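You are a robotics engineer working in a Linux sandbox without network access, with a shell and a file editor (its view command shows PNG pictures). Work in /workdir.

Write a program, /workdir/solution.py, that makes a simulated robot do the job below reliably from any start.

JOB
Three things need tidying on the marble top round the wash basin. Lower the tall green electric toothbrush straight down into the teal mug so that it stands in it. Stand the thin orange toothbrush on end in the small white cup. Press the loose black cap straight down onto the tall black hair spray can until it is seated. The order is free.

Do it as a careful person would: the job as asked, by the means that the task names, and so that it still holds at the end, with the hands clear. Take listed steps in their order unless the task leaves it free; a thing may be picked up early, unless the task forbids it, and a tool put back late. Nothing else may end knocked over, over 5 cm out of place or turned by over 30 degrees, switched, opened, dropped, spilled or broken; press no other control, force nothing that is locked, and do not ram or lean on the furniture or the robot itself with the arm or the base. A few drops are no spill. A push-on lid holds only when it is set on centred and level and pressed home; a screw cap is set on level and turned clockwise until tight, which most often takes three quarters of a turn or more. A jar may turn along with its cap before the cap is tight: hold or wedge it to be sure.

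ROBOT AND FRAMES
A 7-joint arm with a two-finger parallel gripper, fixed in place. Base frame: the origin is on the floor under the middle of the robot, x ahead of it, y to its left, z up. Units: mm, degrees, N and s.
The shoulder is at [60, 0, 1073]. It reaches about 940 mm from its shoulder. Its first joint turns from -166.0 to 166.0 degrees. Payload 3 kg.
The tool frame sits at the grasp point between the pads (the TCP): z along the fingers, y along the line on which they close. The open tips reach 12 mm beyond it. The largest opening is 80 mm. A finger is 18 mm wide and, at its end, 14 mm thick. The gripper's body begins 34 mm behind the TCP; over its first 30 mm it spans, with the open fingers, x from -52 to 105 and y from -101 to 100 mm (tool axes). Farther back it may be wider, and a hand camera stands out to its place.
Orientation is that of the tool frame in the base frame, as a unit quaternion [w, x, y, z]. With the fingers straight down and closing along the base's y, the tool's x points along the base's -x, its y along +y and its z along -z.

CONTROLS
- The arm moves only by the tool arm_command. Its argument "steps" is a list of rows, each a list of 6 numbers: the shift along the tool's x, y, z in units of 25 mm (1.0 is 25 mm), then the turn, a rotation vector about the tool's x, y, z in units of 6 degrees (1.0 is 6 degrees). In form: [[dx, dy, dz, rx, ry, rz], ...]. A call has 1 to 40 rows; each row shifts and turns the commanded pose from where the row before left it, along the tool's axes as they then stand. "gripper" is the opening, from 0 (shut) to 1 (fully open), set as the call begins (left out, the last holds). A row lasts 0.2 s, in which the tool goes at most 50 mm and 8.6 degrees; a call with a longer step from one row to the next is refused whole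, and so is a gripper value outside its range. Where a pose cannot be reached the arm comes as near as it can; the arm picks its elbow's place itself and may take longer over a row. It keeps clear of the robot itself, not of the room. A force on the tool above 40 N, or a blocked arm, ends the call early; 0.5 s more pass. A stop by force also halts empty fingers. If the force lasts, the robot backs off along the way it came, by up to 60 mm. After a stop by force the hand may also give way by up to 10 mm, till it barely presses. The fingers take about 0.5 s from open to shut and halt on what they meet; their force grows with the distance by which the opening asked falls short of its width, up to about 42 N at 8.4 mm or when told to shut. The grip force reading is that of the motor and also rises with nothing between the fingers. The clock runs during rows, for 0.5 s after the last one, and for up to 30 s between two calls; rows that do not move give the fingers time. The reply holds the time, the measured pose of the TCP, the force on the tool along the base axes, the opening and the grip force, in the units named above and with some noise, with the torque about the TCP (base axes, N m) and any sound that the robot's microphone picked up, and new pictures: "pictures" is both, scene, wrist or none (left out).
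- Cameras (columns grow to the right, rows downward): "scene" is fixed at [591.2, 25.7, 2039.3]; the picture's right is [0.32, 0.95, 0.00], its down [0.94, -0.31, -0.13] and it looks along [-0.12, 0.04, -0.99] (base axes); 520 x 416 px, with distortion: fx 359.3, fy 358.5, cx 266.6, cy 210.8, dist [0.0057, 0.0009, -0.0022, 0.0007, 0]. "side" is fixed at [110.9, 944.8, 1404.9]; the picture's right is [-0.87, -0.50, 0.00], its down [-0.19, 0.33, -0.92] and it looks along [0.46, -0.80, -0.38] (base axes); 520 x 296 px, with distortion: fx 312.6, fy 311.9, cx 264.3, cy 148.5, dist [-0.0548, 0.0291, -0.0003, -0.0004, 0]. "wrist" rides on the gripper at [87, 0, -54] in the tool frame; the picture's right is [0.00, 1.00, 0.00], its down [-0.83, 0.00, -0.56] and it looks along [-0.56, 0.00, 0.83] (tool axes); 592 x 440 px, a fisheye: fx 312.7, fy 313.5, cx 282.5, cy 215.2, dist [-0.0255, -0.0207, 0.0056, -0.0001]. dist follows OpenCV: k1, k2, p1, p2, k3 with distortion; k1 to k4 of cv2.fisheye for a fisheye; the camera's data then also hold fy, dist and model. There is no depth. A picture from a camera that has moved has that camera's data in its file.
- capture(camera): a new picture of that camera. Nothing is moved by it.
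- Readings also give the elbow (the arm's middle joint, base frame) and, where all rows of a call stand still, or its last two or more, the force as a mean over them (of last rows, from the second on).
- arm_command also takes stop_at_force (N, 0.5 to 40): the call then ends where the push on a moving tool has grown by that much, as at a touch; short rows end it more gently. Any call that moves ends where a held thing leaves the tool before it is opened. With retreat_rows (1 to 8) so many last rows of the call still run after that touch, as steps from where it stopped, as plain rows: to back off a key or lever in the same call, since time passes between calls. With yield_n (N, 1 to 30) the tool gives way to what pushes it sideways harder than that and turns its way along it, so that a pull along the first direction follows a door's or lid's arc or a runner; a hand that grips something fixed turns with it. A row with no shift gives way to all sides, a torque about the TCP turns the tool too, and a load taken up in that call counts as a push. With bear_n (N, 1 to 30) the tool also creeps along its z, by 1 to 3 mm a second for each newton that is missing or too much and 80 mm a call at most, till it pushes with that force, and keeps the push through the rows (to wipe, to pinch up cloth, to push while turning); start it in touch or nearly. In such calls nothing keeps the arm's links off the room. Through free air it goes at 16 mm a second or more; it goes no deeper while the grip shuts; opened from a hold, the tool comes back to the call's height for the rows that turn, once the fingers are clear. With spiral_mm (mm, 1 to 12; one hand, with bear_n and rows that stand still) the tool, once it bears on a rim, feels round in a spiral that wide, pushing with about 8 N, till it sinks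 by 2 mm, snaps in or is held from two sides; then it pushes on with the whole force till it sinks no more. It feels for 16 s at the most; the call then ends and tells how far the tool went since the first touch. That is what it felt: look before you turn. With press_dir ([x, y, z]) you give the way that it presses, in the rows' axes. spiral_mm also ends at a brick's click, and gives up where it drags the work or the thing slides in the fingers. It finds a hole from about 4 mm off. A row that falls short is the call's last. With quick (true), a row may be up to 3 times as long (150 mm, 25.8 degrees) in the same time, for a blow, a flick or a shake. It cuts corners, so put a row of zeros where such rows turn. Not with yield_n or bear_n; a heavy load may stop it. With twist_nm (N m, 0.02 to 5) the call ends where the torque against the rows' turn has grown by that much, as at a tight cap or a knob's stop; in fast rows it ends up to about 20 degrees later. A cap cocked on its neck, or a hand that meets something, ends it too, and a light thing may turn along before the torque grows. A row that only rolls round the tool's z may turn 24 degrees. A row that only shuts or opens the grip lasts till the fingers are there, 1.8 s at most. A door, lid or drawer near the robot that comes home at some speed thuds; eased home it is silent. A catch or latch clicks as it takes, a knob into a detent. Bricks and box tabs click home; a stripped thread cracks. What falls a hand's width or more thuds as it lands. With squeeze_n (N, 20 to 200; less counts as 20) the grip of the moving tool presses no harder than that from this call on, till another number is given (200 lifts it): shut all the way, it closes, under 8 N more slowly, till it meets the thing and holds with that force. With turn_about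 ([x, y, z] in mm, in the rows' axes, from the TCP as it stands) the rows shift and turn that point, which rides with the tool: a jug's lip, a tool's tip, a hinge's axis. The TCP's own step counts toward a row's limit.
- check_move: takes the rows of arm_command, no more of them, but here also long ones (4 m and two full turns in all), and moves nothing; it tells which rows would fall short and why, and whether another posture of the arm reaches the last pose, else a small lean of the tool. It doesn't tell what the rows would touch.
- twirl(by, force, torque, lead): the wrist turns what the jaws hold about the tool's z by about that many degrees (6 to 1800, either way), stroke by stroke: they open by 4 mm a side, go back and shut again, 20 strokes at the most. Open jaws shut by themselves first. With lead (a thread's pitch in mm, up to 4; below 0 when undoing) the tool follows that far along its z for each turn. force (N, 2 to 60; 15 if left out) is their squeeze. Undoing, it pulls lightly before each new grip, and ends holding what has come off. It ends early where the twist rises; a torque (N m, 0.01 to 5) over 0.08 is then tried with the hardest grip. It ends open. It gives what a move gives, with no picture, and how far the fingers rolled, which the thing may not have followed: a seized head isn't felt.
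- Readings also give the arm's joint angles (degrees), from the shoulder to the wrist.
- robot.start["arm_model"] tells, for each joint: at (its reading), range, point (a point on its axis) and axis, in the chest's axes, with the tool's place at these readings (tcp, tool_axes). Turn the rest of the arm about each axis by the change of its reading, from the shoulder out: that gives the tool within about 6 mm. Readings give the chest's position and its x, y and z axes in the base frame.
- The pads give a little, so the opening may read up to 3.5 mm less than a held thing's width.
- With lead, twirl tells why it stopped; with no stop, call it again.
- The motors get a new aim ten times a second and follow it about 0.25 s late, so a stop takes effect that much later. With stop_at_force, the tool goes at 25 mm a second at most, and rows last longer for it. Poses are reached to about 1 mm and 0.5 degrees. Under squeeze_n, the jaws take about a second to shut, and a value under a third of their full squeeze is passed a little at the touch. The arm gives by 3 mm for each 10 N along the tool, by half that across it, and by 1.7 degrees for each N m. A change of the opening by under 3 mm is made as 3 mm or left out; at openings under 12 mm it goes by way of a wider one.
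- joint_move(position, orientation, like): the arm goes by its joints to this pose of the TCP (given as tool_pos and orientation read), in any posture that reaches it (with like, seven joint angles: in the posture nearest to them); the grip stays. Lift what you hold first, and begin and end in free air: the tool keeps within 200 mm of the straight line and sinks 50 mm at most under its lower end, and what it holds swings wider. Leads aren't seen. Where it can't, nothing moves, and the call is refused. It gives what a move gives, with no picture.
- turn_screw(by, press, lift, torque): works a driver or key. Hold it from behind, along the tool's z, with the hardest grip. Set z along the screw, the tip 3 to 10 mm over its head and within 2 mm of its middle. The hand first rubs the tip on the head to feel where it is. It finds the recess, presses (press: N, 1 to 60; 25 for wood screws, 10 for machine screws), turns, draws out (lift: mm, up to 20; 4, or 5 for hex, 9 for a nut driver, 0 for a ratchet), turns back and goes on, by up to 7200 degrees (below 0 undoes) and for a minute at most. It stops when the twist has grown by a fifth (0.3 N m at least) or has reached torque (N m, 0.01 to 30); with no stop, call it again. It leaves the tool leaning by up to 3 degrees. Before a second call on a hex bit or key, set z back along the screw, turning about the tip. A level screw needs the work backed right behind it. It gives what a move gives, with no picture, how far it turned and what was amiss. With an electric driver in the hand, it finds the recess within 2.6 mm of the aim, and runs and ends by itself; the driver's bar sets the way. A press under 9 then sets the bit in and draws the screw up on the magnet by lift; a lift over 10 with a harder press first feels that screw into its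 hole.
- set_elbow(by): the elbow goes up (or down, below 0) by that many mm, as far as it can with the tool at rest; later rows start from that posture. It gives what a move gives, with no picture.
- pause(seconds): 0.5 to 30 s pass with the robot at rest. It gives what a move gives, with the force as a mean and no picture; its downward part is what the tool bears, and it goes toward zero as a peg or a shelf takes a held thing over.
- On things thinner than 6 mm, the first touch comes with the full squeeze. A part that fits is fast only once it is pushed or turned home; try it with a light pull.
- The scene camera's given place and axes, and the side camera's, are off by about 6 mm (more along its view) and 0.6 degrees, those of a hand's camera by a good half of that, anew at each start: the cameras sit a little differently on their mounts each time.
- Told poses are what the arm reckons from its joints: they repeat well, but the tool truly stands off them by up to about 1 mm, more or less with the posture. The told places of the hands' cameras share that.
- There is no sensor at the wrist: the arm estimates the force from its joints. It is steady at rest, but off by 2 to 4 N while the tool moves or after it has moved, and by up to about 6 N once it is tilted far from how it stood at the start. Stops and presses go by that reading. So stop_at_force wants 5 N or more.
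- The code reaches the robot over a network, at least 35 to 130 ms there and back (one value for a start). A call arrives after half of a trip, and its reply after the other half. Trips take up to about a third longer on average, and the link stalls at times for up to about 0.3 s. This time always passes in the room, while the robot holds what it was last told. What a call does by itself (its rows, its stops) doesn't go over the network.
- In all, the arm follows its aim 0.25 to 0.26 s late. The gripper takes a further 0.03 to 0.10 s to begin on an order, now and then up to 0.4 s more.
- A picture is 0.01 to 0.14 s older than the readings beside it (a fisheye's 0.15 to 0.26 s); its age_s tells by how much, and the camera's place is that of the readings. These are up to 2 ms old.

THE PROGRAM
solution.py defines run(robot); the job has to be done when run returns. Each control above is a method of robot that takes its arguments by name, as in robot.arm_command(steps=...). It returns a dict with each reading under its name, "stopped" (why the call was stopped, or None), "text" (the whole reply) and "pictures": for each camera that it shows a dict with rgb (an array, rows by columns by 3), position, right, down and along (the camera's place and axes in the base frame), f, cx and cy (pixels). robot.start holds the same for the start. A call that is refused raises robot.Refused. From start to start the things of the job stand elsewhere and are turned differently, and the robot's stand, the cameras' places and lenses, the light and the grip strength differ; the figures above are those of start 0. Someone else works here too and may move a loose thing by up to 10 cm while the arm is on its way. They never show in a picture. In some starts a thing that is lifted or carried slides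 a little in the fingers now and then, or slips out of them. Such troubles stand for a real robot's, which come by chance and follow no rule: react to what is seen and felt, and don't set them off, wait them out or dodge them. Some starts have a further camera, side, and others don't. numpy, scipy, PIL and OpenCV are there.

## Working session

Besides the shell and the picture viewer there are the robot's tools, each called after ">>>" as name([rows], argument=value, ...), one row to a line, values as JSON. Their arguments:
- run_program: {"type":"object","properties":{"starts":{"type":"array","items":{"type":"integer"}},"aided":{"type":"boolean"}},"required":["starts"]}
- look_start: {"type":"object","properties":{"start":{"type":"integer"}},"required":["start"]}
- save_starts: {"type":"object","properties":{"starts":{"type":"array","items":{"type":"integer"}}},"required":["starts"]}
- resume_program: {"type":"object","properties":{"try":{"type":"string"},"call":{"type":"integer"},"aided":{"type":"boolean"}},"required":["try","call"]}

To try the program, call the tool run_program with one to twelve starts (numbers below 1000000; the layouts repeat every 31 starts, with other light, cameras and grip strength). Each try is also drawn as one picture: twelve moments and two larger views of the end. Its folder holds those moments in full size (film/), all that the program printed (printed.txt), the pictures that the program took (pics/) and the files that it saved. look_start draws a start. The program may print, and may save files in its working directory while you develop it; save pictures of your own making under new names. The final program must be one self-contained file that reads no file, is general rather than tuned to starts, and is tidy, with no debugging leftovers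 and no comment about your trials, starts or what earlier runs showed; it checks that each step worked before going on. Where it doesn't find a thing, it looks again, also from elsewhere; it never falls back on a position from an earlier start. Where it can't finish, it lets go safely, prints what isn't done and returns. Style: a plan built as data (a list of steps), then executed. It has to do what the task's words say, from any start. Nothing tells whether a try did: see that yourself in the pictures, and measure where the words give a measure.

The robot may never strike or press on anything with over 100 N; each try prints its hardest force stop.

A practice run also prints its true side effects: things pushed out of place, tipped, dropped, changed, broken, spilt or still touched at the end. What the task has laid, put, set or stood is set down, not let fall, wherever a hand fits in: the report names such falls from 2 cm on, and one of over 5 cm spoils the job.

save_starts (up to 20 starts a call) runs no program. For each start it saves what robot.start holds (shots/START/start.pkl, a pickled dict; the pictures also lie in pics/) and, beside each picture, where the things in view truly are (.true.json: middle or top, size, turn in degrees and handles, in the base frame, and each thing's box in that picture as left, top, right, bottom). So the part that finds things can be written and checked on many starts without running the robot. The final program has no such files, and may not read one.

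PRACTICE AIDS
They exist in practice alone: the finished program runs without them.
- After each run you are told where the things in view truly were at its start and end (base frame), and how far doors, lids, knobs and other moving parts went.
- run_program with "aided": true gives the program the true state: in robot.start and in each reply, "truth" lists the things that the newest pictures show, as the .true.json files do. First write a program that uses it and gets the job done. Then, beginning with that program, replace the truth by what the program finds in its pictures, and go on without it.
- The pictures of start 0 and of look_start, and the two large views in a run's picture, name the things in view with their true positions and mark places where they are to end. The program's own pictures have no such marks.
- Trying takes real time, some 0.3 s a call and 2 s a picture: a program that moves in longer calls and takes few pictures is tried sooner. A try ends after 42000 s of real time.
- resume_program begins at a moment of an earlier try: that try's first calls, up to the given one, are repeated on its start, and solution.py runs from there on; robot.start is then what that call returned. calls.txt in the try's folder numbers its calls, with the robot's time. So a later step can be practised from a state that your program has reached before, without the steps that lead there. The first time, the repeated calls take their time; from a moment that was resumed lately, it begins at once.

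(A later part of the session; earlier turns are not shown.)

```bash
cd /workdir && cat src/10_base.py src/20_camera.py
```

```text
"""Tidy the wash basin: electric toothbrush into the mug, thin toothbrush into the cup, cap onto the can.

Lengths are in mm, angles in degrees, and places in the robot's base frame unless said otherwise.
"""
import itertools
from collections import namedtuple
from contextlib import contextmanager
from dataclasses import dataclass, replace

import cv2
import numpy as np
from scipy.ndimage import map_coordinates
from scipy.optimize import least_squares
from scipy.sparse.csgraph import dijkstra
from scipy.spatial.transform import Rotation

UP = np.array([0.0, 0.0, 1.0])


class Trouble(Exception):
    """An attempt cannot go on as planned."""


class Lost(Trouble):
    """A thing has been looked for everywhere in vain."""


# ---------------------------------------------------------------- geometry

def unit(v):
    return v / np.maximum(np.linalg.norm(v, axis=-1, keepdims=True), 1e-9)


def turn(vector):
    """Rotation matrix of a rotation vector in degrees."""
    return Rotation.from_rotvec(np.asarray(vector, float), degrees=True).as_matrix()


def turn_vector(rot):
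    return Rotation.from_matrix(rot).as_rotvec(degrees=True)


def turn_between(a, b):
    """The smallest rotation that takes direction a to direction b; the nudge picks one if they are opposite."""
    normal = np.cross(a, b + 1e-7)
    return turn(unit(normal) * np.degrees(np.arctan2(np.linalg.norm(normal), a @ b)))


def angle_between(a, b):
    return float(np.degrees(np.arccos(np.clip(unit(a) @ unit(b), -1, 1))))


def heading(degrees):
    a = np.radians(degrees)
    return np.stack([np.cos(a), np.sin(a), np.zeros_like(a)], -1)


def bearing(v):
    return float(np.degrees(np.arctan2(v[1], v[0])))


def hand_turn(azimuth, tilt, camera_ahead):
    """Tool axes with the fingers tilted from straight down towards the azimuth, closing level."""
    sides = 1.0 if camera_ahead else -1.0
    return turn([0, 0, azimuth]) @ turn([0, -tilt, 0]) @ np.diag([sides, -sides, -1.0])


class Pose(namedtuple("Pose", "pos rot")):
    def shifted(self, by):
        return Pose(self.pos + by, self.rot)

    def backed(self, distance):
        return self.shifted(-distance * self.rot[:, 2])

    def towards(self, other, share):
        swing = turn(share * turn_vector(self.rot.T @ other.rot))
        return Pose(self.pos + share * (other.pos - self.pos), self.rot @ swing)

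    def gap(self, other):
        return float(np.linalg.norm(other.pos - self.pos)), float(np.linalg.norm(turn_vector(self.rot.T @ other.rot)))


# ---------------------------------------------------------------- the things

# A piece of a turned solid between two heights along its axis. The cue names the colour that tells it from
# what is around it. Its edges are the Sides, the Foot ring, the Top ring or a whole Ring; f and t bound a label.
# A part that is proud stands out so far from the axis towards the camera.
Part = namedtuple("Part", "h0 r0 h1 r1 cue edges proud", defaults=(0,))
# The bulk lists cylinders (h0, h1, radius) that contain the thing; up to the core it has its first part's colour.
Model = namedtuple("Model", "name height core rest_height bulk parts")

ELECTRIC = Model("electric toothbrush", 218, 135, 14.5, ((0, 141, 15), (141, 190, 5), (190, 218, 16)), (
    Part(0, 14.2, 100, 14.5, "green", "SF"), Part(100, 14.5, 139, 11.8, "green", "ST"),
    Part(146, 4.6, 190, 3.8, "pale", "S")))
BRUSH = Model("orange toothbrush", 180, 130, 5, ((0, 150, 6), (150, 180, 9)), (
    Part(1, 3, 10, 5.9, "orange", "SF"), Part(10, 5.9, 102, 5.9, "orange", "S"),
    Part(102, 6.0, 140, 3.1, "orange", "S"), Part(140, 3.1, 150, 4.6, "orange", "S"),
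    Part(153, 5, 177, 5, "pale", "Sf", 9)))
MUG = Model("teal mug", 95, 90, 31, ((0, 95, 35),), (Part(0, 27.3, 95, 33.5, "teal", "SFT"),))
CUP = Model("white cup", 70, 70, 28, ((0, 70, 30),), (
    Part(70, 30, 70, 30, "pale", "R"), Part(30, 27, 70, 29.5, "pale", "S"), Part(70, 27, 70, 27, "hollow", "R")))
CAN = Model("spray can", 198, 160, 23.5, ((0, 175, 24), (175, 198, 12)), (
    Part(0, 22.7, 170, 22.7, "black", "SFT"), Part(170.7, 18.5, 170.7, 18.5, "bright", "R"),
    Part(186, 7, 198, 7, "bright", "ST")))
CAP = Model("black cap", 40, 35, 24, ((0, 40, 24),), (Part(0, 23.7, 40, 23.5, "black", "SFT"),))
SOAP = Model("soap dispenser", 188, 70, 30, ((0, 140, 40), (140, 188, 30)), (Part(15, 27, 90, 29, "blue", "SFT"),))
GEL = Model("shower gel", 197, 95, 27, ((0, 165, 43), (165, 197, 20)), (
    Part(58, 28, 90, 28, "olive", "ft"), Part(178, 18, 194, 18, "pale", "ST")))
SHAMPOO = Model("shampoo", 166, 160, 22, ((0, 135, 36), (135, 166, 20)), (Part(135, 17, 164, 17, "navy", "SFT"),))
ROSE = Model("rose water", 88, 68, 14, ((0, 88, 17),), (Part(55, 13, 70, 13, "pink", "SF"),))
VESSEL_FLOOR = 4.0
CAP_SEAT = 170.0


@dataclass(frozen=True)
class Thing:
    """A model at a place: the middle of its foot and the direction from there to its top."""
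    model: Model
    foot: np.ndarray
    axis: np.ndarray

    def at(self, height):
        return self.foot + np.multiply.outer(height, self.axis)

    @property
    def tilt(self):
        return angle_between(self.axis, UP)

    @property
    def is_lying(self):
        return 45 < self.tilt < 135

    def rings(self, grow=0.0):
        """For each cylinder of the bulk, points round both its ends."""
        spokes = heading(np.arange(0, 360, 30.0)) @ turn_between(UP, self.axis).T
        return [(self.at(np.array([h0, h1]))[:, None] + (r + grow) * spokes).reshape(-1, 3) for h0, h1, r in self.model.bulk]

    def seen_from(self, pose):
        return replace(self, foot=(self.foot - pose.pos) @ pose.rot, axis=self.axis @ pose.rot)

    def carried_by(self, pose):
        return replace(self, foot=pose.pos + pose.rot @ self.foot, axis=pose.rot @ self.axis)

    def shifted(self, by):
        return replace(self, foot=self.foot + by)

    def offset(self, other):
        """The largest shift of either end between two places of the same thing."""
        ends = np.array([0.0, self.model.height])
        return float(np.linalg.norm(self.at(ends) - other.at(ends), axis=1).max())


# ---------------------------------------------------------------- the vanity

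COUNTER = 880.0
RIM_HEIGHT = 13.0
BASIN = np.array([235.0, 278.0])
RIM = np.array([227.0, 267.0])
BOWL_MIDDLE, BOWL = np.array([-25.0, 0.0]), np.array([158.0, 212.0])
# Heights in the bowl: of its wall by the share of the way out, and of its floor by the distance from the plug.
BOWL_WALL = ((0.6, 0.7, 0.97, 1.0, 1.01), (-140, -107, -35, -10, 13))
PLUG, BOWL_FLOOR = np.array([17.0, 0.0]), ((17, 21, 200), (-120, -133, -96))
TAP_MIDDLE, TAP_HALF = np.array([120.0, -10.0, 40.0]), np.array([80.0, 22.0, 55.0])
SIDE_WALLS, MIRROR_FRAME = 570.0, 274.0
BACK_EDGE = 288.0
SEALANT = 292.5
COUNTER_HALF_WIDTH = 480.0
WING_FRONT = -97.0


def ellipse_distance(xy, half_axes):
    """Signed distance from an ellipse about the origin, good near its edge."""
    k = np.linalg.norm(xy / half_axes, axis=-1)
    return k * (k - 1) / np.maximum(np.linalg.norm(xy / half_axes ** 2, axis=-1), 1e-9)


class Vanity:
    """The wash stand's own frame: origin on the counter level mid-basin, x towards the mirror."""

    def __init__(self, x, y, yaw):
        self.origin, self.yaw, self.rot = np.array([x, y, COUNTER]), yaw, turn([0, 0, yaw])

    def local(self, points):
        return (points - self.origin) @ self.rot

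    def world(self, points):
        return np.asarray(points, float) @ self.rot.T + self.origin

    @staticmethod
    def edge_margin(p):
        """How far inside the counter's outline local points lie."""
        front = np.maximum(p[..., 0] - WING_FRONT, -ellipse_distance(p[..., :2] - [60, 0], np.array([350.0, 385.0])))
        return np.minimum(np.minimum(BACK_EDGE - p[..., 0], COUNTER_HALF_WIDTH - np.abs(p[..., 1])), front)

    @staticmethod
    def surface(p):
        """The height of the marble, the basin's rim or its bowl under local points."""
        wall = np.interp(np.linalg.norm((p[..., :2] - BOWL_MIDDLE) / BOWL, axis=-1), *BOWL_WALL)
        floor = np.interp(np.linalg.norm(p[..., :2] - PLUG, axis=-1), *BOWL_FLOOR)
        return np.where(np.linalg.norm(p[..., :2] / RIM, axis=-1) < 1, np.maximum(wall, floor), 0.0)

    def height(self, points):
        """How high points of the base frame are above what lies under them."""
        p = self.local(points)
        return p[..., 2] - self.surface(p)

    def marble_margin(self, p):
        return np.minimum(self.edge_margin(p), ellipse_distance(p[..., :2], RIM))

    def spots(self, step, basin_too=False):
        """A grid of places on the marble."""
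        x, y = np.meshgrid(np.arange(-300, BACK_EDGE, step), np.arange(-COUNTER_HALF_WIDTH, COUNTER_HALF_WIDTH, step))
        p = np.stack([x.ravel(), y.ravel(), np.zeros(x.size)], -1)
        return self.world(p[(self.edge_margin(p) if basin_too else self.marble_margin(p)) > 0])
# ---------------------------------------------------------------- the hand and its camera

def box(x, y, z):
    return np.array(list(itertools.product(x, y, z)), float)


def finger_pieces(opening):
    """The fingers as convex pieces in the tool frame."""
    w = opening / 2
    tip = box((-9, 9), (w, w + 14), (-9, 12))
    shank = np.vstack([box((-9, 9), (w, w + 14), [-9]), box((-10, 10), (w + 8, w + 27), [-34])])
    return [piece * [1, side, 1] for piece in (tip, shank) for side in (1, -1)]


PALM = [box((-19, 21), (y, y + 20), (-34, -60)) for y in range(-100, 100, 20)]
PADS = np.array([[3.0, 43.6, 0.4], [3.0, -43.6, 0.4]])


def ramp(value, low, high):
    return np.clip((value - low) / (high - low), 0, 1)


def hue(red, blue, reach):
    return lambda light, r, b: ramp(np.hypot(r - red, b - blue) / reach, 1.0, 0.2)


# How much a pixel looks like a colour, from its log brightness and its log red and blue against green,
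# all taken relative to the white of the basin.
CUES = {
    "green": hue(-0.33, -0.14, 0.36), "teal": hue(-0.72, -0.03, 0.68), "orange": hue(0.47, -0.62, 0.6),
    "pale": hue(0.0, 0.0, 0.15), "blue": hue(-0.7, 0.3, 0.7), "olive": hue(-0.03, -0.45, 0.3),
    "navy": hue(-0.15, 0.3, 0.3), "pink": hue(0.45, 0.15, 0.4),
    "black": lambda light, r, b: ramp(light, -0.35, -2.05) * ramp(r, -0.3, -0.15) * 2,
    "light": lambda light, r, b: light,
    "hollow": lambda light, r, b: ramp(light, 0.2, -1.2) * 2.5,
    "bright": lambda light, r, b: ramp(light, -1.2, 0.0) * hue(0.0, -0.03, 0.4)(light, r, b),
    "cool": lambda light, r, b: np.clip(b - r, -0.4, 0.4) * 6,
}


class Eye:
    """What is known of the hand camera: the error of its mount, and how white looks in it."""

    def __init__(self):
        self.mount_error, self.white = np.zeros(6), np.full(3, 5.0)


class View:
    """A picture of the hand camera. Pixels that show the hand read as NaN."""
    FIELD = 1.03

    def __init__(self, eye, picture, tool, opening):
        self.eye, self.tool, self.load = eye, tool, None
        axes = np.array([picture["right"], picture["down"], picture["along"]], float).T
        self.told = Pose(np.array(picture["position"], float), Rotation.from_matrix(axes).as_matrix())
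        self.focus, self.centre = np.array([picture["f"], picture["fy"]]), np.array([picture["cx"], picture["cy"]])
        self.lens = np.array([1.0, *picture["dist"][:4]])[::-1]
        self.colour = np.log(cv2.GaussianBlur(np.asarray(picture["rgb"], np.float32), (0, 0), 0.7) + 6)
        self.remount()
        hand = np.zeros(self.colour.shape[:2], np.uint8)
        for piece in finger_pieces(opening) + PALM:
            self.paint(hand, tool.pos + piece @ tool.rot.T, 1)
        self.hidden = cv2.dilate(hand, np.ones((11, 11))) > 0

    def remount(self):
        error = self.eye.mount_error
        self.pos = self.told.pos + self.told.rot @ error[:3]
        self.rot, self.cues = self.told.rot @ turn(error[3:]), {}

    def project(self, points, field=FIELD):
        q = (points - self.pos) @ self.rot
        off = np.hypot(q[..., 0], q[..., 1]) + 1e-9
        angle = np.arctan2(off, q[..., 2])
        scale = np.where(angle < field, angle * np.polyval(self.lens, np.minimum(angle, 1.2) ** 2) / off, np.nan)
        return self.centre + self.focus * q[..., :2] * scale[..., None]

    def rays(self, pixels):
        q = (pixels - self.centre) / self.focus
        bent = np.linalg.norm(q, axis=-1, keepdims=True)
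        angle = bent
        for _ in range(8):
            angle = bent / np.polyval(self.lens, np.minimum(angle, 1.2) ** 2)
        return np.concatenate([unit(q) * np.sin(angle), np.cos(angle)], -1) @ self.rot.T

    def on_counter(self, pixels):
        rays = self.rays(pixels)
        return self.pos + rays * (COUNTER - self.pos[2]) / rays[..., 2:]

    def pixel_size(self, points):
        return np.linalg.norm(points - self.pos, axis=-1) / self.focus[0]

    def paint(self, image, points, value):
        pixels = self.project(points, field=1.5)
        pixels = pixels[np.isfinite(pixels[:, 0])]
        if len(pixels) > 2:
            cv2.fillConvexPoly(image, cv2.convexHull(pixels.round().astype(np.int32)), value)

    def cue(self, name):
        if name not in self.cues:
            c = (self.colour - self.eye.white).astype(np.float32)
            image = CUES[name](c.mean(2), c[..., 0] - c[..., 1], c[..., 2] - c[..., 1])
            self.cues[name] = np.where(self.hidden, np.nan, image)
        return self.cues[name]

    def read(self, image, points, order=1):
        """An image's values where points show in it."""
        pixels = np.nan_to_num(self.project(points), nan=-9.0)
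        return map_coordinates(image, [pixels[..., 1], pixels[..., 0]], order=order, cval=np.nan)
```

```bash
cd /workdir && cat src/25_room.py src/30_vision.py
```

```text
# ---------------------------------------------------------------- finding the vanity, calibrating the camera

def basin_ring(grow, height):
    t = np.linspace(0, 2 * np.pi, 90, endpoint=False)
    return np.column_stack([(BASIN + grow) * heading(np.degrees(t))[:, :2], np.full(len(t), height)])


def vanity_score(views, places, width):
    """How clearly the basin's edge and the sealant along the back show, for places (x, y, yaw) of the vanity."""
    rot = turn(np.outer(places[:, 2], UP))
    origin = np.column_stack([places[:, :2], np.full(len(places), COUNTER)])[:, None]
    line = np.array([[SEALANT, y, 3.0] for y in np.linspace(-420, 460, 45)])
    across, score = np.array([width, 0, 0]), 0.0
    for view in views:
        def cool(points):
            return view.read(view.cue("cool"), origin + points @ rot.transpose(0, 2, 1))
        edge = cool(basin_ring(-width, 6)) - cool(basin_ring(width, 6))
        ridge = cool(line) - np.maximum(cool(line + across + [4, 0, 0]), cool(line - across - [4, 0, 0]))
        score += np.nansum(np.clip(edge, -0.3, 0.7), 1) + np.nansum(np.clip(ridge, 0, 0.7), 1)
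    return score / len(views) / 90


def refine_vanity(views, vanity):
    place = np.array([*vanity.origin[:2], vanity.yaw])
    around = box((-1, 0, 1), (-1, 0, 1), (-0.3, 0, 0.3))
    for step, width in ((8, 12), (4, 7), (2, 4), (1, 3), (0.4, 3)):
        for _ in range(8):
            places = place + step * around
            scores = vanity_score(views, places, width)
            place = places[scores.argmax()]
    return Vanity(*place), scores.max()


def find_vanity(view):
    """The vanity in a picture from above, or None."""
    ahead = bearing(view.pos + 400 * view.rot[:, 2])
    places = box(np.arange(350, 750, 20), np.arange(-400, 400, 20), ahead + np.arange(-75, 76, 15))
    places[:, :2] = places[:, :2] @ turn([0, 0, ahead])[:2, :2].T
    best = places[np.argsort(-vanity_score([view], places, 18))[:5]]
    vanity, score = max((refine_vanity([view], Vanity(*place)) for place in best), key=lambda found: found[1])
    return vanity if score > 0.25 else None


def basin_white(views, vanity):
    ring = vanity.world(basin_ring(-35, RIM_HEIGHT))
    return np.array([np.nanmedian([v.read(v.colour[..., c], ring) for v in views]) for c in range(3)])


def marble_matches(views, vanity, slack):
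    """Pixels of pairs of views that show the same vein of the marble, as (view, view, pixels, pixels)."""
    step, half = 1.5, 14
    x, y = np.meshgrid(np.arange(-290, BACK_EDGE, step), np.arange(-480, 480, step), indexing="ij")
    local = np.stack([x, y, 0 * x], -1)
    points, maps = vanity.world(local), []
    for view in views:
        grey = view.read(np.where(view.hidden, np.nan, view.colour.mean(2)), points)
        steep = unit(view.pos - points)[..., 2] > 0.45
        usable = np.isfinite(grey) & steep & (view.pixel_size(points) < 2.2) & (vanity.marble_margin(local) > 12)
        grey = np.nan_to_num(grey, nan=5.0).astype(np.float32)
        veins = cv2.GaussianBlur(grey, (0, 0), 0.6) - cv2.GaussianBlur(grey, (0, 0), 4)
        maps.append((veins, cv2.erode(usable.astype(np.uint8), np.ones((2 * half - 3,) * 2)) > 0))
    matches, wide = [], half + slack
    for a, b in itertools.combinations(range(len(views)), 2):
        found = []
        for i, j in 8 * np.argwhere((maps[a][1] & maps[b][1])[wide:-wide:8, wide:-wide:8]) + wide:
            fit = cv2.matchTemplate(maps[b][0][i - wide:i + wide + 1, j - wide:j + wide + 1],
                                    maps[a][0][i - half:i + half + 1, j - half:j + half + 1], cv2.TM_CCOEFF_NORMED)
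            u, v = np.unravel_index(fit.argmax(), fit.shape)
            if fit[u, v] > 0.7 and 0 < min(u, v) and max(u, v) < 2 * slack:
                shift = np.array([u + vertex(*fit[u - 1:u + 2, v]) - slack, v + vertex(*fit[u, v - 1:v + 2]) - slack, 0])
                found.append((views[a].project(points[i, j]), views[b].project(points[i, j] + vanity.rot @ shift * step)))
        if found:
            matches.append((views[a], views[b], *np.array(found).transpose(1, 0, 2)))
    return matches


def vertex(before, peak, after):
    """Where the parabola through three equally spaced values has its top, from the middle one."""
    return 0.5 * (before - after) / np.minimum(before - 2 * peak + after, -1e-9)


def pad_guess(view):
    return view.project(view.tool.pos + PADS @ view.tool.rot.T)


def pad_pixels(views):
    """Where the middles of the two black finger pads show in views taken with the hand wide open, or None."""
    light, middles = np.exp(np.max([view.colour.mean(2) for view in views], 0)), []
    for u, v in pad_guess(views[0]).round().astype(int):
        dark, bright = (np.median(light[v - r:v + r, u - r:u + r]) for r in (6, 50))
        black = (light < dark + 0.35 * (bright - dark)).astype(np.uint8)
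        _, labels, stats, centres = cv2.connectedComponentsWithStats(black, connectivity=4)
        if not 1600 < stats[labels[v, u], cv2.CC_STAT_AREA] < 2900:
            return None
        middles.append(centres[labels[v, u]])
    return np.array(middles)


def calibrate(eye, views, vanity):
    """Corrects the camera's mount so that all views agree on the marble's veins and show the pads where they are."""
    def disagreement(error):
        eye.mount_error = error
        for view in views:
            view.remount()
        gaps = np.concatenate([[0], *((a.on_counter(in_a) - b.on_counter(in_b))[:, :2].ravel()
                                      for a, b, in_a, in_b in matches)])
        veins = np.sign(gaps) * np.sqrt(np.log1p((6 * gaps / slack) ** 2) / len(gaps))
        marks = [] if pads is None else np.ravel(pad_guess(views[0]) - pads)
        return np.concatenate([2 * slack * veins, np.multiply(5, marks), error / [8, 8, 8, 1, 1, 1]])

    pads = pad_pixels(views)
    for slack in (11, 4):
        matches = marble_matches(views, vanity, slack)
        disagreement(least_squares(disagreement, eye.mount_error).x)
# ---------------------------------------------------------------- finding things by their outlines

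Edge = namedtuple("Edge", "points normals weights part")


def outline(model, feet, axes, camera):
    """The edges that a model shows to a camera, for a batch of places. Points that crowd together weigh less."""
    feet, axes = feet[:, None], axes[:, None]
    level = np.sum((camera - feet) * axes, -1)
    radial = camera - feet - level[..., None] * axes
    near = unit(radial)
    sideways = np.cross(axes, near)
    arc = np.linspace(-0.85, 0.85, 7)
    for part in model.parts:
        slope = (part.r1 - part.r0) / max(part.h1 - part.h0, 1)
        graze = np.arccos(np.clip((part.r0 + slope * (level - part.h0)) / np.linalg.norm(radial, axis=-1), -1, 1))
        front, back = arc * graze, np.pi + arc * (np.pi - graze)
        count = max(int((part.h1 - part.h0) / 12), 3)
        along = np.tile(part.h0 + (np.arange(count) + 0.5) / count * (part.h1 - part.h0), 2)
        curves = {"S": (along, graze * np.repeat([-1, 1], count)),
                  "F": (part.h0, np.where(level > part.h0, front, back)),
                  "T": (part.h1, np.where(level > part.h1, back, front)),
                  "f": (part.h0, front / 2), "t": (part.h1, front / 2),
                  "R": (part.h1, np.linspace(0, 2 * np.pi, 16, endpoint=False) + 0 * graze)}
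        for kind in part.edges:
            height, angle = np.reshape(curves[kind][0], (-1, 1)), curves[kind][1][..., None]
            spoke = np.cos(angle) * near + np.sin(angle) * sideways
            points = feet + part.proud * near + height * axes + (part.r0 + slope * (height - part.h0)) * spoke
            normals = np.cross(axes + slope * spoke if kind == "S" else np.cross(axes, spoke), unit(points - camera))
            spread = np.minimum(np.ptp(angle, axis=1), 1) * (np.linalg.norm(normals, axis=-1) if kind == "S" else 1)
            middle = feet + part.proud * near + axes * (part.h0 + part.h1) / 2 + part.r0 * spoke * (kind in "ft")
            normals = unit(normals) * np.sign(np.sum(normals * (points - middle), -1, keepdims=True))
            yield Edge(points, normals, np.broadcast_to(ramp(spread, 0.1, 0.45), points.shape[:2]), part)


def cover(view, things, grow=2.0):
    """For each pixel, the distance to the nearest of the things that shows there."""
    image = np.full(view.hidden.shape, 1e4, np.float32)
    pieces = [ring for thing in things + ([view.load] if view.load else []) for ring in thing.rings(grow)]
    for distance, k in sorted(((np.linalg.norm(p - view.pos, axis=1).min(), k) for k, p in enumerate(pieces)), reverse=True):
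        view.paint(image, pieces[k], float(distance))
    return image


def uncovered(view, covers, points):
    return view.read(covers, points, order=0) > np.linalg.norm(points - view.pos, axis=-1)


class Sight:
    """Some views in which to find one thing, with the other things that may hide it."""

    def __init__(self, views, model, others):
        self.model, self.views = model, [(view, cover(view, others)) for view in views]
        # Where less than so many outlines' worth shows, the score is cut in proportion.
        self.least = 0.35 if len(views) == 1 else 1.0

    def colour(self, cue, points):
        """How strongly a colour shows at some points, on the mean."""
        values = np.concatenate([view.read(view.cue(cue), points) for view, _ in self.views])
        return np.nansum(values) / max(np.isfinite(values).sum(), 1)

    def girth(self, thing, h0, h1):
        """For each view, how wide the thing's colour shows between two heights; NaN where these are hidden."""
        line, widths = thing.at(np.linspace(h0, h1, 8)), []
        for view, covers in self.views:
            across = unit(np.cross(thing.axis, line - view.pos))[:, None] * np.arange(-11, 12)[:, None]
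            width = view.read(view.cue(self.model.parts[0].cue), line[:, None] + across).sum(1)
            shown = np.isfinite(width) & uncovered(view, covers, line)
            widths.append(width[shown].mean() if shown.sum() > 3 else np.nan)
        return np.array(widths)

    def contrast(self, feet, axes, width):
        """For a batch of places: the mean step in colour across the outline, and how many outlines' worth shows."""
        total, seen, count = 0.0, 0.0, 0
        for view, covers in self.views:
            for edge in outline(self.model, feet, axes, view.pos):
                reach = np.maximum(width, 2 * view.pixel_size(edge.points))[..., None]
                part, cue = edge.part, view.cue(edge.part.cue)
                outer = edge.points + edge.normals * (np.minimum(reach, 1.8) if part.cue == "hollow" else reach)
                inner = edge.points - edge.normals * np.minimum(reach, (part.r0 + part.r1) / 2)
                step = view.read(cue, inner) - view.read(cue, outer)
                shown = edge.weights * (np.isfinite(step) & uncovered(view, covers, edge.points))
                total += (shown * np.clip(np.nan_to_num(step), -0.3, 0.6)).sum(1) / 0.6
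                seen, count = seen + shown.sum(1), count + shown.shape[1]
        whole = count / len(self.views)
        return total / np.maximum(seen, whole * self.least), seen / whole

    def judge(self, thing):
        score, shown = self.contrast(thing.foot[None], thing.axis[None], 2.0)
        return float(score[0]), float(shown[0])

    def edges(self, thing, reach):
        """The edges found near the outline: model points, normals, offsets along these, and weights.

        Blur makes a part look thicker or thinner; the last result holds each part's effect on the offsets.
        """
        found, steps = [], np.linspace(-1, 1, 29)
        for view, covers in self.views:
            for edge in outline(self.model, thing.foot[None], thing.axis[None], view.pos):
                points, normals = edge.points[0], edge.normals[0]
                pixel = view.pixel_size(points)
                offsets = np.outer(np.maximum(reach, 3 * pixel) + 1.5 * pixel, steps)
                values = view.read(view.cue(edge.part.cue), points[:, None] + normals[:, None] * offsets[..., None])
                fall = np.nan_to_num(values[:, :-4] - values[:, 4:], nan=-1.0)
                rows, k = np.arange(len(points)), (fall * (1 - 0.5 * steps[2:-2] ** 2))[:, 1:-1].argmax(1) + 1
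                before, peak, after = fall[rows, k - 1], fall[rows, k], fall[rows, k + 1]
                offset = offsets[rows, k + 2] + np.clip(vertex(before, peak, after), -1, 1) * (offsets[:, 1] - offsets[:, 0])
                good = (peak > 0.06) & (np.minimum(before, after) > -0.5) & uncovered(view, covers, points)
                weight = np.sqrt(edge.weights[0] * np.clip(peak / 0.3, 0, 1)) / (pixel + 0.3)
                blur = np.outer(pixel + 0.3, [part is edge.part for part in self.model.parts])
                found.append(np.column_stack([points, normals, offset, weight, blur])[good])
        found = np.vstack(found)
        return found[:, :3], found[:, 3:6], found[:, 6], found[:, 7], found[:, 8:]

    def fit(self, thing, freedom, reach=8.0):
        """The thing moved, within its freedom, until its outline lies on the edges."""
        start, moved = thing, np.zeros(6)
        pivot = start.at(self.model.height / 2)
        shifts, turns = np.diag(freedom.shift), np.diag(np.radians(freedom.turn))
        for reach in (reach, reach / 2, reach / 4, 1.5):
            points, normals, offsets, weights, blur = self.edges(thing, reach)
            rows = np.hstack([normals @ shifts, np.cross(points - pivot, normals) @ turns, 0.4 * blur]) * weights[:, None]
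            wanted, prior = offsets * weights, np.append(moved, np.zeros(blur.shape[1]))
            step, scale = 0 * prior, np.maximum(reach * weights / 2, 1.0)
            for narrowing in (2.0, 1.0, 0.7, 0.5, 0.5):
                trust = 1 / (1 + ((wanted - rows @ step) / (scale * narrowing + 0.3)) ** 2)
                step = np.linalg.solve((rows.T * trust) @ rows + np.eye(len(step)), rows.T @ (trust * wanted) - prior)
            moved += step[:6]
            rot = turn(np.degrees(turns @ moved[3:]))
            thing = replace(start, foot=pivot + shifts @ moved[:3] + rot @ (start.foot - pivot), axis=rot @ start.axis)
        return thing

    def search(self, feet, axes, freedom, width=5.0):
        """The best fit among a batch of places, with its score."""
        part = self.model.parts[0]
        core = feet[:, None] + axes[:, None] * np.linspace(part.h0, self.model.core, 6)[1:, None]
        colour = sum(np.nan_to_num(view.read(view.cue(part.cue), core), nan=0.2).mean(1) for view, _ in self.views)
        likely = np.argsort(-colour)[:2500]
        scores, _ = self.contrast(feet[likely], axes[likely], width)
        results, tried = [], []
        for k in likely[np.argsort(-scores)[:150]]:
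            guess = Thing(self.model, feet[k], axes[k])
            if len(tried) < 5 and all(guess.offset(other) > 15 for other in tried):
                tried.append(guess)
                thing = self.fit(guess, freedom)
                results.append((thing, self.judge(thing)[0]))
        return max(results, key=lambda result: result[1])


# How far a fit may shift a thing along the base axes, and turn it about them.
Freedom = namedtuple("Freedom", "shift turn")
STANDING = Freedom((10, 10, 0), (0, 0, 0))
LYING = Freedom((10, 10, 0), (0, 0, 8))
LOOSE = Freedom((10, 10, 10), (8, 8, 8))
IN_VESSEL = Freedom((4, 4, 1), (4, 4, 0))
```

```bash
cd /workdir && cat src/35_tracker.py src/40_chain.py src/45_space.py
```

```text
# ---------------------------------------------------------------- keeping track of what is where

# Where each of the loose things belongs: in or on what, and with its foot how high above the foot of that.
SEATS = {ELECTRIC: (MUG, VESSEL_FLOOR), BRUSH: (CUP, VESSEL_FLOOR), CAP: (CAN, CAP_SEAT)}
NEEDED = (MUG, ELECTRIC, CUP, BRUSH, CAN, CAP)
BYSTANDERS = (SOAP, GEL, SHAMPOO, ROSE)
# The score from which an outline counts as found.
FOUND = {MUG: 0.6, ELECTRIC: 0.5, CUP: 0.5, BRUSH: 0.5, CAN: 0.35, CAP: 0.6,
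         SOAP: 0.3, GEL: 0.3, SHAMPOO: 0.4, ROSE: 0.4}


class Tracker:
    """The places of the things that are not in the hand, each with the views that show it there."""

    def __init__(self, vanity):
        self.vanity, self.things, self.evidence = vanity, {}, {}
        self.doubted, self.delivered = set(), set()

    def knows(self, model):
        return model in self.things and model not in self.doubted

    def sight(self, model, views):
        return Sight(views, model, [thing for thing in self.things.values() if thing.model is not model])

    def goal(self, model):
        target, height = SEATS[model]
        return Thing(model, self.things[target].at(height), UP)

    def free_spots(self, model, spots, around):
        keep = np.ones(len(spots), bool) if around is None else np.linalg.norm((spots - around)[:, :2], axis=1) < 150
        for other in self.things.values():
            if other.model is not model and other.tilt < 10 and other.foot[2] < COUNTER + 2:
                keep &= np.linalg.norm((spots - other.foot)[:, :2], axis=1) > other.model.bulk[0][2]
        return spots[keep]

    def lying(self, model, views, around):
        """Places of a thing that lies on the marble or in the basin, about the spots that show its colour."""
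        def resting(points):
            height = COUNTER + self.vanity.surface(self.vanity.local(points)) + model.rest_height
            return np.column_stack([points[:, :2], height])

        spots = resting(self.free_spots(model, self.vanity.spots(5, basin_too=True), around))
        colour = sum(np.nan_to_num(view.read(view.cue(model.parts[0].cue), spots)) for view in views)
        spot, angle, share = box(np.argsort(-colour)[:120], np.arange(0, 360, 6.0), (0.2, 0.5, 0.8)).T
        core = model.core * heading(angle)
        feet = resting(spots[spot.astype(int)] - share[:, None] * core)
        ends = resting(feet + core)
        return feet, unit(ends - feet)

    def in_vessel(self, model):
        """Places of a thing in its vessel, upright or leaning."""
        vessel = SEATS[model][0]
        play = vessel.bulk[0][2] - 4 - model.bulk[0][2]
        shifts = play * np.vstack([[0, 0, 0], heading(np.arange(0, 360, 30.0)), heading(np.arange(0, 360, 60.0)) / 2])
        feet, mouths = np.repeat(shifts, len(shifts), 0), np.tile(shifts, (len(shifts), 1))
        return self.goal(model).foot + 0.8 * feet, unit(mouths - 0.8 * feet + vessel.height * UP)

    def candidates(self, model, views, around):
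        """Batches of places where a thing may be, each with its freedom and a handicap for being unusual."""
        spots = self.free_spots(model, self.vanity.spots(6), around)
        yield spots, np.tile(UP, (len(spots), 1)), STANDING, 0.1 if model is BRUSH else 0.0
        if model in SEATS:
            feet, axes = self.lying(model, views, around)
            flat = np.isclose(feet[:, 2], COUNTER + model.rest_height) & np.isclose(axes[:, 2], 0)
            handicap = 0.0 if model is BRUSH else 0.1
            yield feet[flat], axes[flat], LYING, handicap
            yield feet[~flat], axes[~flat], LOOSE, handicap + 0.08
        if model is CAP:
            spots = self.free_spots(model, self.vanity.spots(6, basin_too=True), around)
            spots = spots[self.vanity.marble_margin(self.vanity.local(spots)) < 20]
            yield spots - np.outer(self.vanity.height(spots), UP), np.tile(UP, (len(spots), 1)), LOOSE, 0.15

    def best_place(self, model, views, around=None):
        sight, best = self.sight(model, views), (None, -1.0, None)
        for feet, axes, freedom, handicap in self.candidates(model, views, around):
            if len(feet):
                thing, score = sight.search(feet, axes, freedom)
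                if score - handicap > best[1]:
                    best = thing, score - handicap, freedom
        thing, score, freedom = best
        return thing and right_way_round(sight, thing, freedom), score, freedom

    def in_seat(self, model, views):
        """The thing's best place in or on what it belongs to, with a score that allows for its being half hidden."""
        if model not in SEATS or SEATS[model][0] not in self.things:
            return None, 0.0, None
        sight = self.sight(model, views)
        if model is CAP:
            return self.goal(CAP), sight.colour("black", self.things[CAN].at(np.array([184.0, 190, 196]))), IN_VESSEL
        sight.least = 0.35
        thing, score = sight.search(*self.in_vessel(model), IN_VESSEL)
        return thing, score + 0.15, IN_VESSEL

    def find(self, model, views):
        """Looks for a thing all over the vanity and in its seat, there first if it was put there."""
        self.things.pop(model, None)
        self.doubted.discard(model)
        for search in (self.in_seat, self.best_place)[::1 if model in self.delivered else -1]:
            thing, score, freedom = search(model, views)
            if score > FOUND[model]:
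                self.things[model], self.evidence[model] = thing, (views, freedom)
                self.delivered = self.delivered | {model} if freedom is IN_VESSEL else self.delivered - {model}
                return True
        return False

    def follow(self, model, view, closely):
        """Brings a thing's place up to date with a new view. False if it is no longer there."""
        thing, (views, freedom), sight = self.things[model], self.evidence[model], self.sight(model, [view])
        stay, shown = sight.judge(thing)
        if shown > (0.35 if closely else 0.7):
            if max(stay, sight.judge(sight.fit(thing, freedom, 4))[0]) < FOUND[model] * (0.4 if closely else 0.2):
                return False
            # From very near, the hand's shadow runs into the cap's outline.
            if closely and (model is not CAP or np.linalg.norm(view.pos - thing.at(CAP.height / 2)) > 150):
                views = views[-3:] + [view]
                sight = self.sight(model, views)
                self.things[model] = right_way_round(sight, sight.fit(thing, freedom, 4), freedom)
                self.evidence[model] = views, freedom
        elif closely:
            other, score, _ = self.best_place(model, [view], thing.at(model.core / 2))
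            return score < FOUND[model] + 0.15 or other.offset(thing) < 12 or sight.judge(other)[1] < 0.5
        return True

    def is_seated(self, model):
        return self.knows(model) and self.knows(SEATS[model][0]) and model in self.delivered


def brush_merit(sight, brush):
    """The toothbrush is broad at the handle and narrow at the neck."""
    taper = np.clip(sight.girth(brush, 20, 60) - sight.girth(brush, 124, 148), -4, 4)
    return sight.judge(brush)[0] + 0.08 * np.nansum(taper) / max(np.isfinite(taper).sum(), 1)


def cap_merit(sight, cap):
    """The cap's open end is far darker than its shut one."""
    merit, disc = 0.0, 12 * heading(np.arange(0, 360, 30.0)) @ turn_between(UP, cap.axis).T
    for view, covers in sight.views:
        facing = unit(view.pos - cap.at(CAP.height / 2)) @ cap.axis
        end = cap.at(CAP.height * (facing > 0)) + disc
        light = view.read(view.cue("light"), end)[uncovered(view, covers, end)]
        if np.isfinite(light).sum() > 6:
            merit += np.sign(facing) * ramp(abs(facing), 0.15, 0.5) * np.clip(np.nanmedian(light) + 2.15, -0.5, 0.5)
    return merit


def right_way_round(sight, thing, freedom):
    """Toothbrush and cap show much the same outline end for end."""
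    if thing.model is CAP:
        return thing if cap_merit(sight, thing) >= 0 else Thing(CAP, thing.at(CAP.height), -thing.axis)
    if thing.model is BRUSH and thing.is_lying:
        turned = [sight.fit(Thing(BRUSH, thing.at(length), -thing.axis), freedom) for length in (145, 160, 180, 200)]
        return max([thing] + turned, key=lambda brush: brush_merit(sight, brush))
    return thing


class Hold:
    """A thing in the fingers: its place in the tool frame, and how it looked there when it was gripped."""
    TOLERANCE = {ELECTRIC: 0.2, BRUSH: 0.33, CAP: 0.15}

    def __init__(self, thing, view, opening):
        held = thing.seen_from(view.tool)
        self.thing = replace(held, foot=held.foot * [1, 0, 1], axis=unit(held.axis * [1, 0, 1]))
        self.model, self.opening, self.cue = thing.model, opening, thing.model.parts[0].cue
        coloured = ((cover(view, [thing], grow=-1) < 1e3) & (view.cue(self.cue) > 0.6)).astype(np.uint8)
        self.pixels = cv2.morphologyEx(coloured, cv2.MORPH_OPEN, np.ones((9, 9))) > 0

    def lost_share(self, view):
        return np.sum(view.cue(self.cue)[self.pixels] < 0.25) / max(self.pixels.sum(), 500)

    def has_shifted(self, view, opening):
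        thinner = self.model is not CAP and abs(opening - self.opening) > 1.5
        return thinner or self.lost_share(view) > self.TOLERANCE[self.model]
# ---------------------------------------------------------------- kinematics

class Chain:
    """The arm's joints as told by the robot; every method works on a batch of postures."""

    def __init__(self, start):
        model = start["arm_model"]
        axes, origin = np.array(start["chest axes"], float), np.array(start["chest position"], float)
        self.rest = np.array(model["at"], float)
        self.low, self.high = np.array(model["range"], float).T
        self.points = np.array(model["point"]) @ axes + origin
        self.axes = unit(np.array(model["axis"]) @ axes)
        self.tcp = np.array(model["tcp"]) @ axes + origin
        self.tool = Rotation.from_matrix((np.array(model["tool_axes"]) @ axes).T).as_matrix()
        self.shoulder = self.points[0]

    def forward(self, q):
        """Tool place and axes, and a point and the direction of every joint's axis."""
        rot, shift = np.tile(np.eye(3), (len(q), 1, 1)), np.zeros((len(q), 3))
        points, axes = np.empty((len(q), 7, 3)), np.empty((len(q), 7, 3))
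        for i, (point, axis) in enumerate(zip(self.points, self.axes)):
            points[:, i], axes[:, i] = rot @ point + shift, rot @ axis
            k, a = np.cross(np.eye(3), axis), np.radians(q[:, i] - self.rest[i])[:, None, None]
            rot = rot @ (np.eye(3) + np.sin(a) * k + (1 - np.cos(a)) * (k @ k))
            shift = points[:, i] - rot @ point
        return rot @ self.tcp + shift, rot @ self.tool, points, axes

    def pose(self, q):
        pos, rot, _, _ = self.forward(q[None])
        return Pose(pos[0], rot[0])

    def strain(self, q):
        """0 for a joint in mid range, 1 at its end, signed."""
        return (2 * q - self.low - self.high) / (self.high - self.low)

    def solve(self, pos, rot, q, rounds, ease):
        """Postures near q that reach the poses; the first rounds also raise the elbow and ease the joints."""
        for k in range(rounds):
            at, axes_at, points, axes = self.forward(q)
            error = np.hstack([(pos - at) / 300, np.radians(turn_vector(rot @ axes_at.transpose(0, 2, 1)))])
            jac = np.concatenate([np.cross(axes, at[:, None] - points) / 300, axes], 2)
            pull = np.zeros_like(q)
            if k < ease:
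                rise = np.cross(axes, points[:, 3:4] - points)[..., 2] * (np.arange(7) < 3) / 300
                pull = 0.3 * rise - 0.25 * self.strain(q) ** 5
            rest = error - np.einsum("nji,nj->ni", jac, pull)
            gain = np.linalg.solve(jac.transpose(0, 2, 1) @ jac + 1e-3 * np.eye(6), rest[..., None])
            step = pull + (jac @ gain)[..., 0]
            step *= 0.4 / np.maximum(np.abs(step).max(1, keepdims=True), 0.4)
            q = np.clip(q + np.degrees(step), self.low + 3, self.high - 3)
        return q, np.linalg.norm(error, axis=1) * 300 < 1.0

    def seeds(self, pos):
        """Elbow-up postures towards a place, with the wrist turned every which way."""
        azimuth = bearing(pos - self.shoulder)
        return np.array([[azimuth, 15, 0, 100, roll, 35, spin] for roll in (-110, 0, 110) for spin in (-150, -45, 60)])
# ---------------------------------------------------------------- free space

def balls(x, y, z, radius, counts, margin):
    """Spheres (x, y, z, radius) that stand for a box with a margin round it."""
    centres = box(*(np.linspace(low + radius, high - radius, n) for (low, high), n in zip((x, y, z), counts)))
    return np.column_stack([centres, np.full(len(centres), radius + margin)])


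def finger_balls(opening):
    w = opening / 2
    shank = np.array([[0, w + 10, -15, 11], [0, w + 14, -23, 12], [0, w + 17, -30, 12]])
    finger = np.vstack([balls((-9, 9), (w, w + 14), (-9, 12), 2, (3, 2, 3), 0), shank])
    return np.vstack([finger, finger * [1, -1, 1, 1]])


BODY_BALLS = np.vstack([
    balls((-20, 20), (-102, 102), (-62, -34), 9, (3, 12, 2), 3), balls((-30, 30), (-102, 102), (-106, -56), 16, (2, 8, 2), 4),
    balls((-52, -26), (-17, 17), (-88, -42), 8, (2, 2, 3), 3),
    [[x, y, z, 11] for x, z in ((97, -56), (107, -70), (98, -76), (89, -62)) for y in (-7, 7)],
    [[x, 0, z, 12] for x, z in ((45, -88), (60, -83), (75, -77))],
    [[0, 0, z, 52] for z in (-135, -165, -195, -220)], [[0, -72, -142, 32], [0, -50, -142, 32]]])


def hand_balls(opening):
    return np.vstack([finger_balls(opening), BODY_BALLS])


def thing_balls(thing):
    rows = []
    for h0, h1, r in thing.model.bulk:
        inset = min(r, (h1 - h0) / 2)
        rows += [[*thing.at(h), r] for h in np.linspace(h0 + inset, h1 - inset, int((h1 - h0) / max(r, 10)) + 1)]
    return np.array(rows)


def carried(spheres, pos, rot):
    """Spheres of the tool frame in a batch of tool poses."""
    centres = pos[:, None] + spheres[:, :3] @ rot.transpose(0, 2, 1)
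    return np.concatenate([centres, np.broadcast_to(spheres[:, 3:], (len(pos), len(spheres), 1))], -1)


def link_balls(points, axes):
    """Spheres round the elbow, forearm and wrist, from the joints' points and axes."""
    wrist, back, side = points[:, 5], -axes[:, 4], axes[:, 5]
    centres = [(points[:, 3], 90), (wrist, 64), (wrist + 70 * side, 58), ((wrist + points[:, 6]) / 2 - 50 * axes[:, 6], 62)]
    centres += [(wrist + back * d + 70 * side, 50) for d in (70, 140)] + [(wrist + back * d, 70) for d in (210, 280, 350)]
    return np.stack([np.column_stack([c, np.full(len(c), r)]) for c, r in centres], 1)


def corner_distance(a, b):
    """Distance from the region where both a and b are below zero."""
    return np.hypot(np.maximum(a, 0), np.maximum(b, 0)) + np.minimum(np.maximum(a, b), 0)


def thing_distance(points, thing):
    along = (points - thing.foot) @ thing.axis
    radial = np.sqrt(np.maximum(np.sum((points - thing.foot) ** 2, -1) - along ** 2, 0))
    return np.min([corner_distance(radial - r, np.abs(along - (h0 + h1) / 2) - (h1 - h0) / 2)
                   for h0, h1, r in thing.model.bulk], 0)


class Space:
    """The vanity, the walls round it, the robot's own column and some things to keep clear of."""

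    def __init__(self, vanity, shoulder, things):
        self.vanity, self.shoulder, self.things = vanity, shoulder, list(things)

    def headroom(self, spheres):
        """For a batch of sets of spheres: the least height over the counter and the bowl."""
        p = self.vanity.local(spheres[..., :3])
        floor = np.minimum(self.vanity.surface(p), 0)
        return (corner_distance(p[..., 2] - floor, -self.vanity.edge_margin(p)) - spheres[..., 3]).min(-1)

    def clearance(self, spheres, own=False):
        """For a batch of sets of spheres: the least distance from all else. Spheres of the arm's own links say so."""
        points, p = spheres[..., :3], self.vanity.local(spheres[..., :3])
        x, y, z = np.moveaxis(p, -1, 0)
        ring = np.maximum(ellipse_distance(p[..., :2], RIM), -ellipse_distance(p[..., :2] - BOWL_MIDDLE, BOWL))
        tap = np.linalg.norm(np.maximum(np.abs(p - TAP_MIDDLE) - TAP_HALF, 0), axis=-1)
        gaps = [corner_distance(ring, np.abs(z) - RIM_HEIGHT), tap - 5,
                np.where(z > 105, MIRROR_FRAME, BACK_EDGE) - x, SIDE_WALLS - np.abs(y)]
        if not own:
            column = np.linalg.norm((points - self.shoulder)[..., :2], axis=-1)
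            gaps.append(corner_distance(column - 150, points[..., 2] - self.shoulder[2] - 150))
        low, high = points.min((0, 1)) - 150, points.max((0, 1)) + 150
        gaps += [thing_distance(points, thing) - 3 for thing in self.things
                 if np.all((low < thing.at(thing.model.height / 2) + 60) & (thing.at(thing.model.height / 2) - 60 < high))]
        return (np.min(gaps, 0) - spheres[..., 3]).min(-1)

    def room(self, spheres, own=False):
        return np.minimum(self.headroom(spheres), self.clearance(spheres, own))
```

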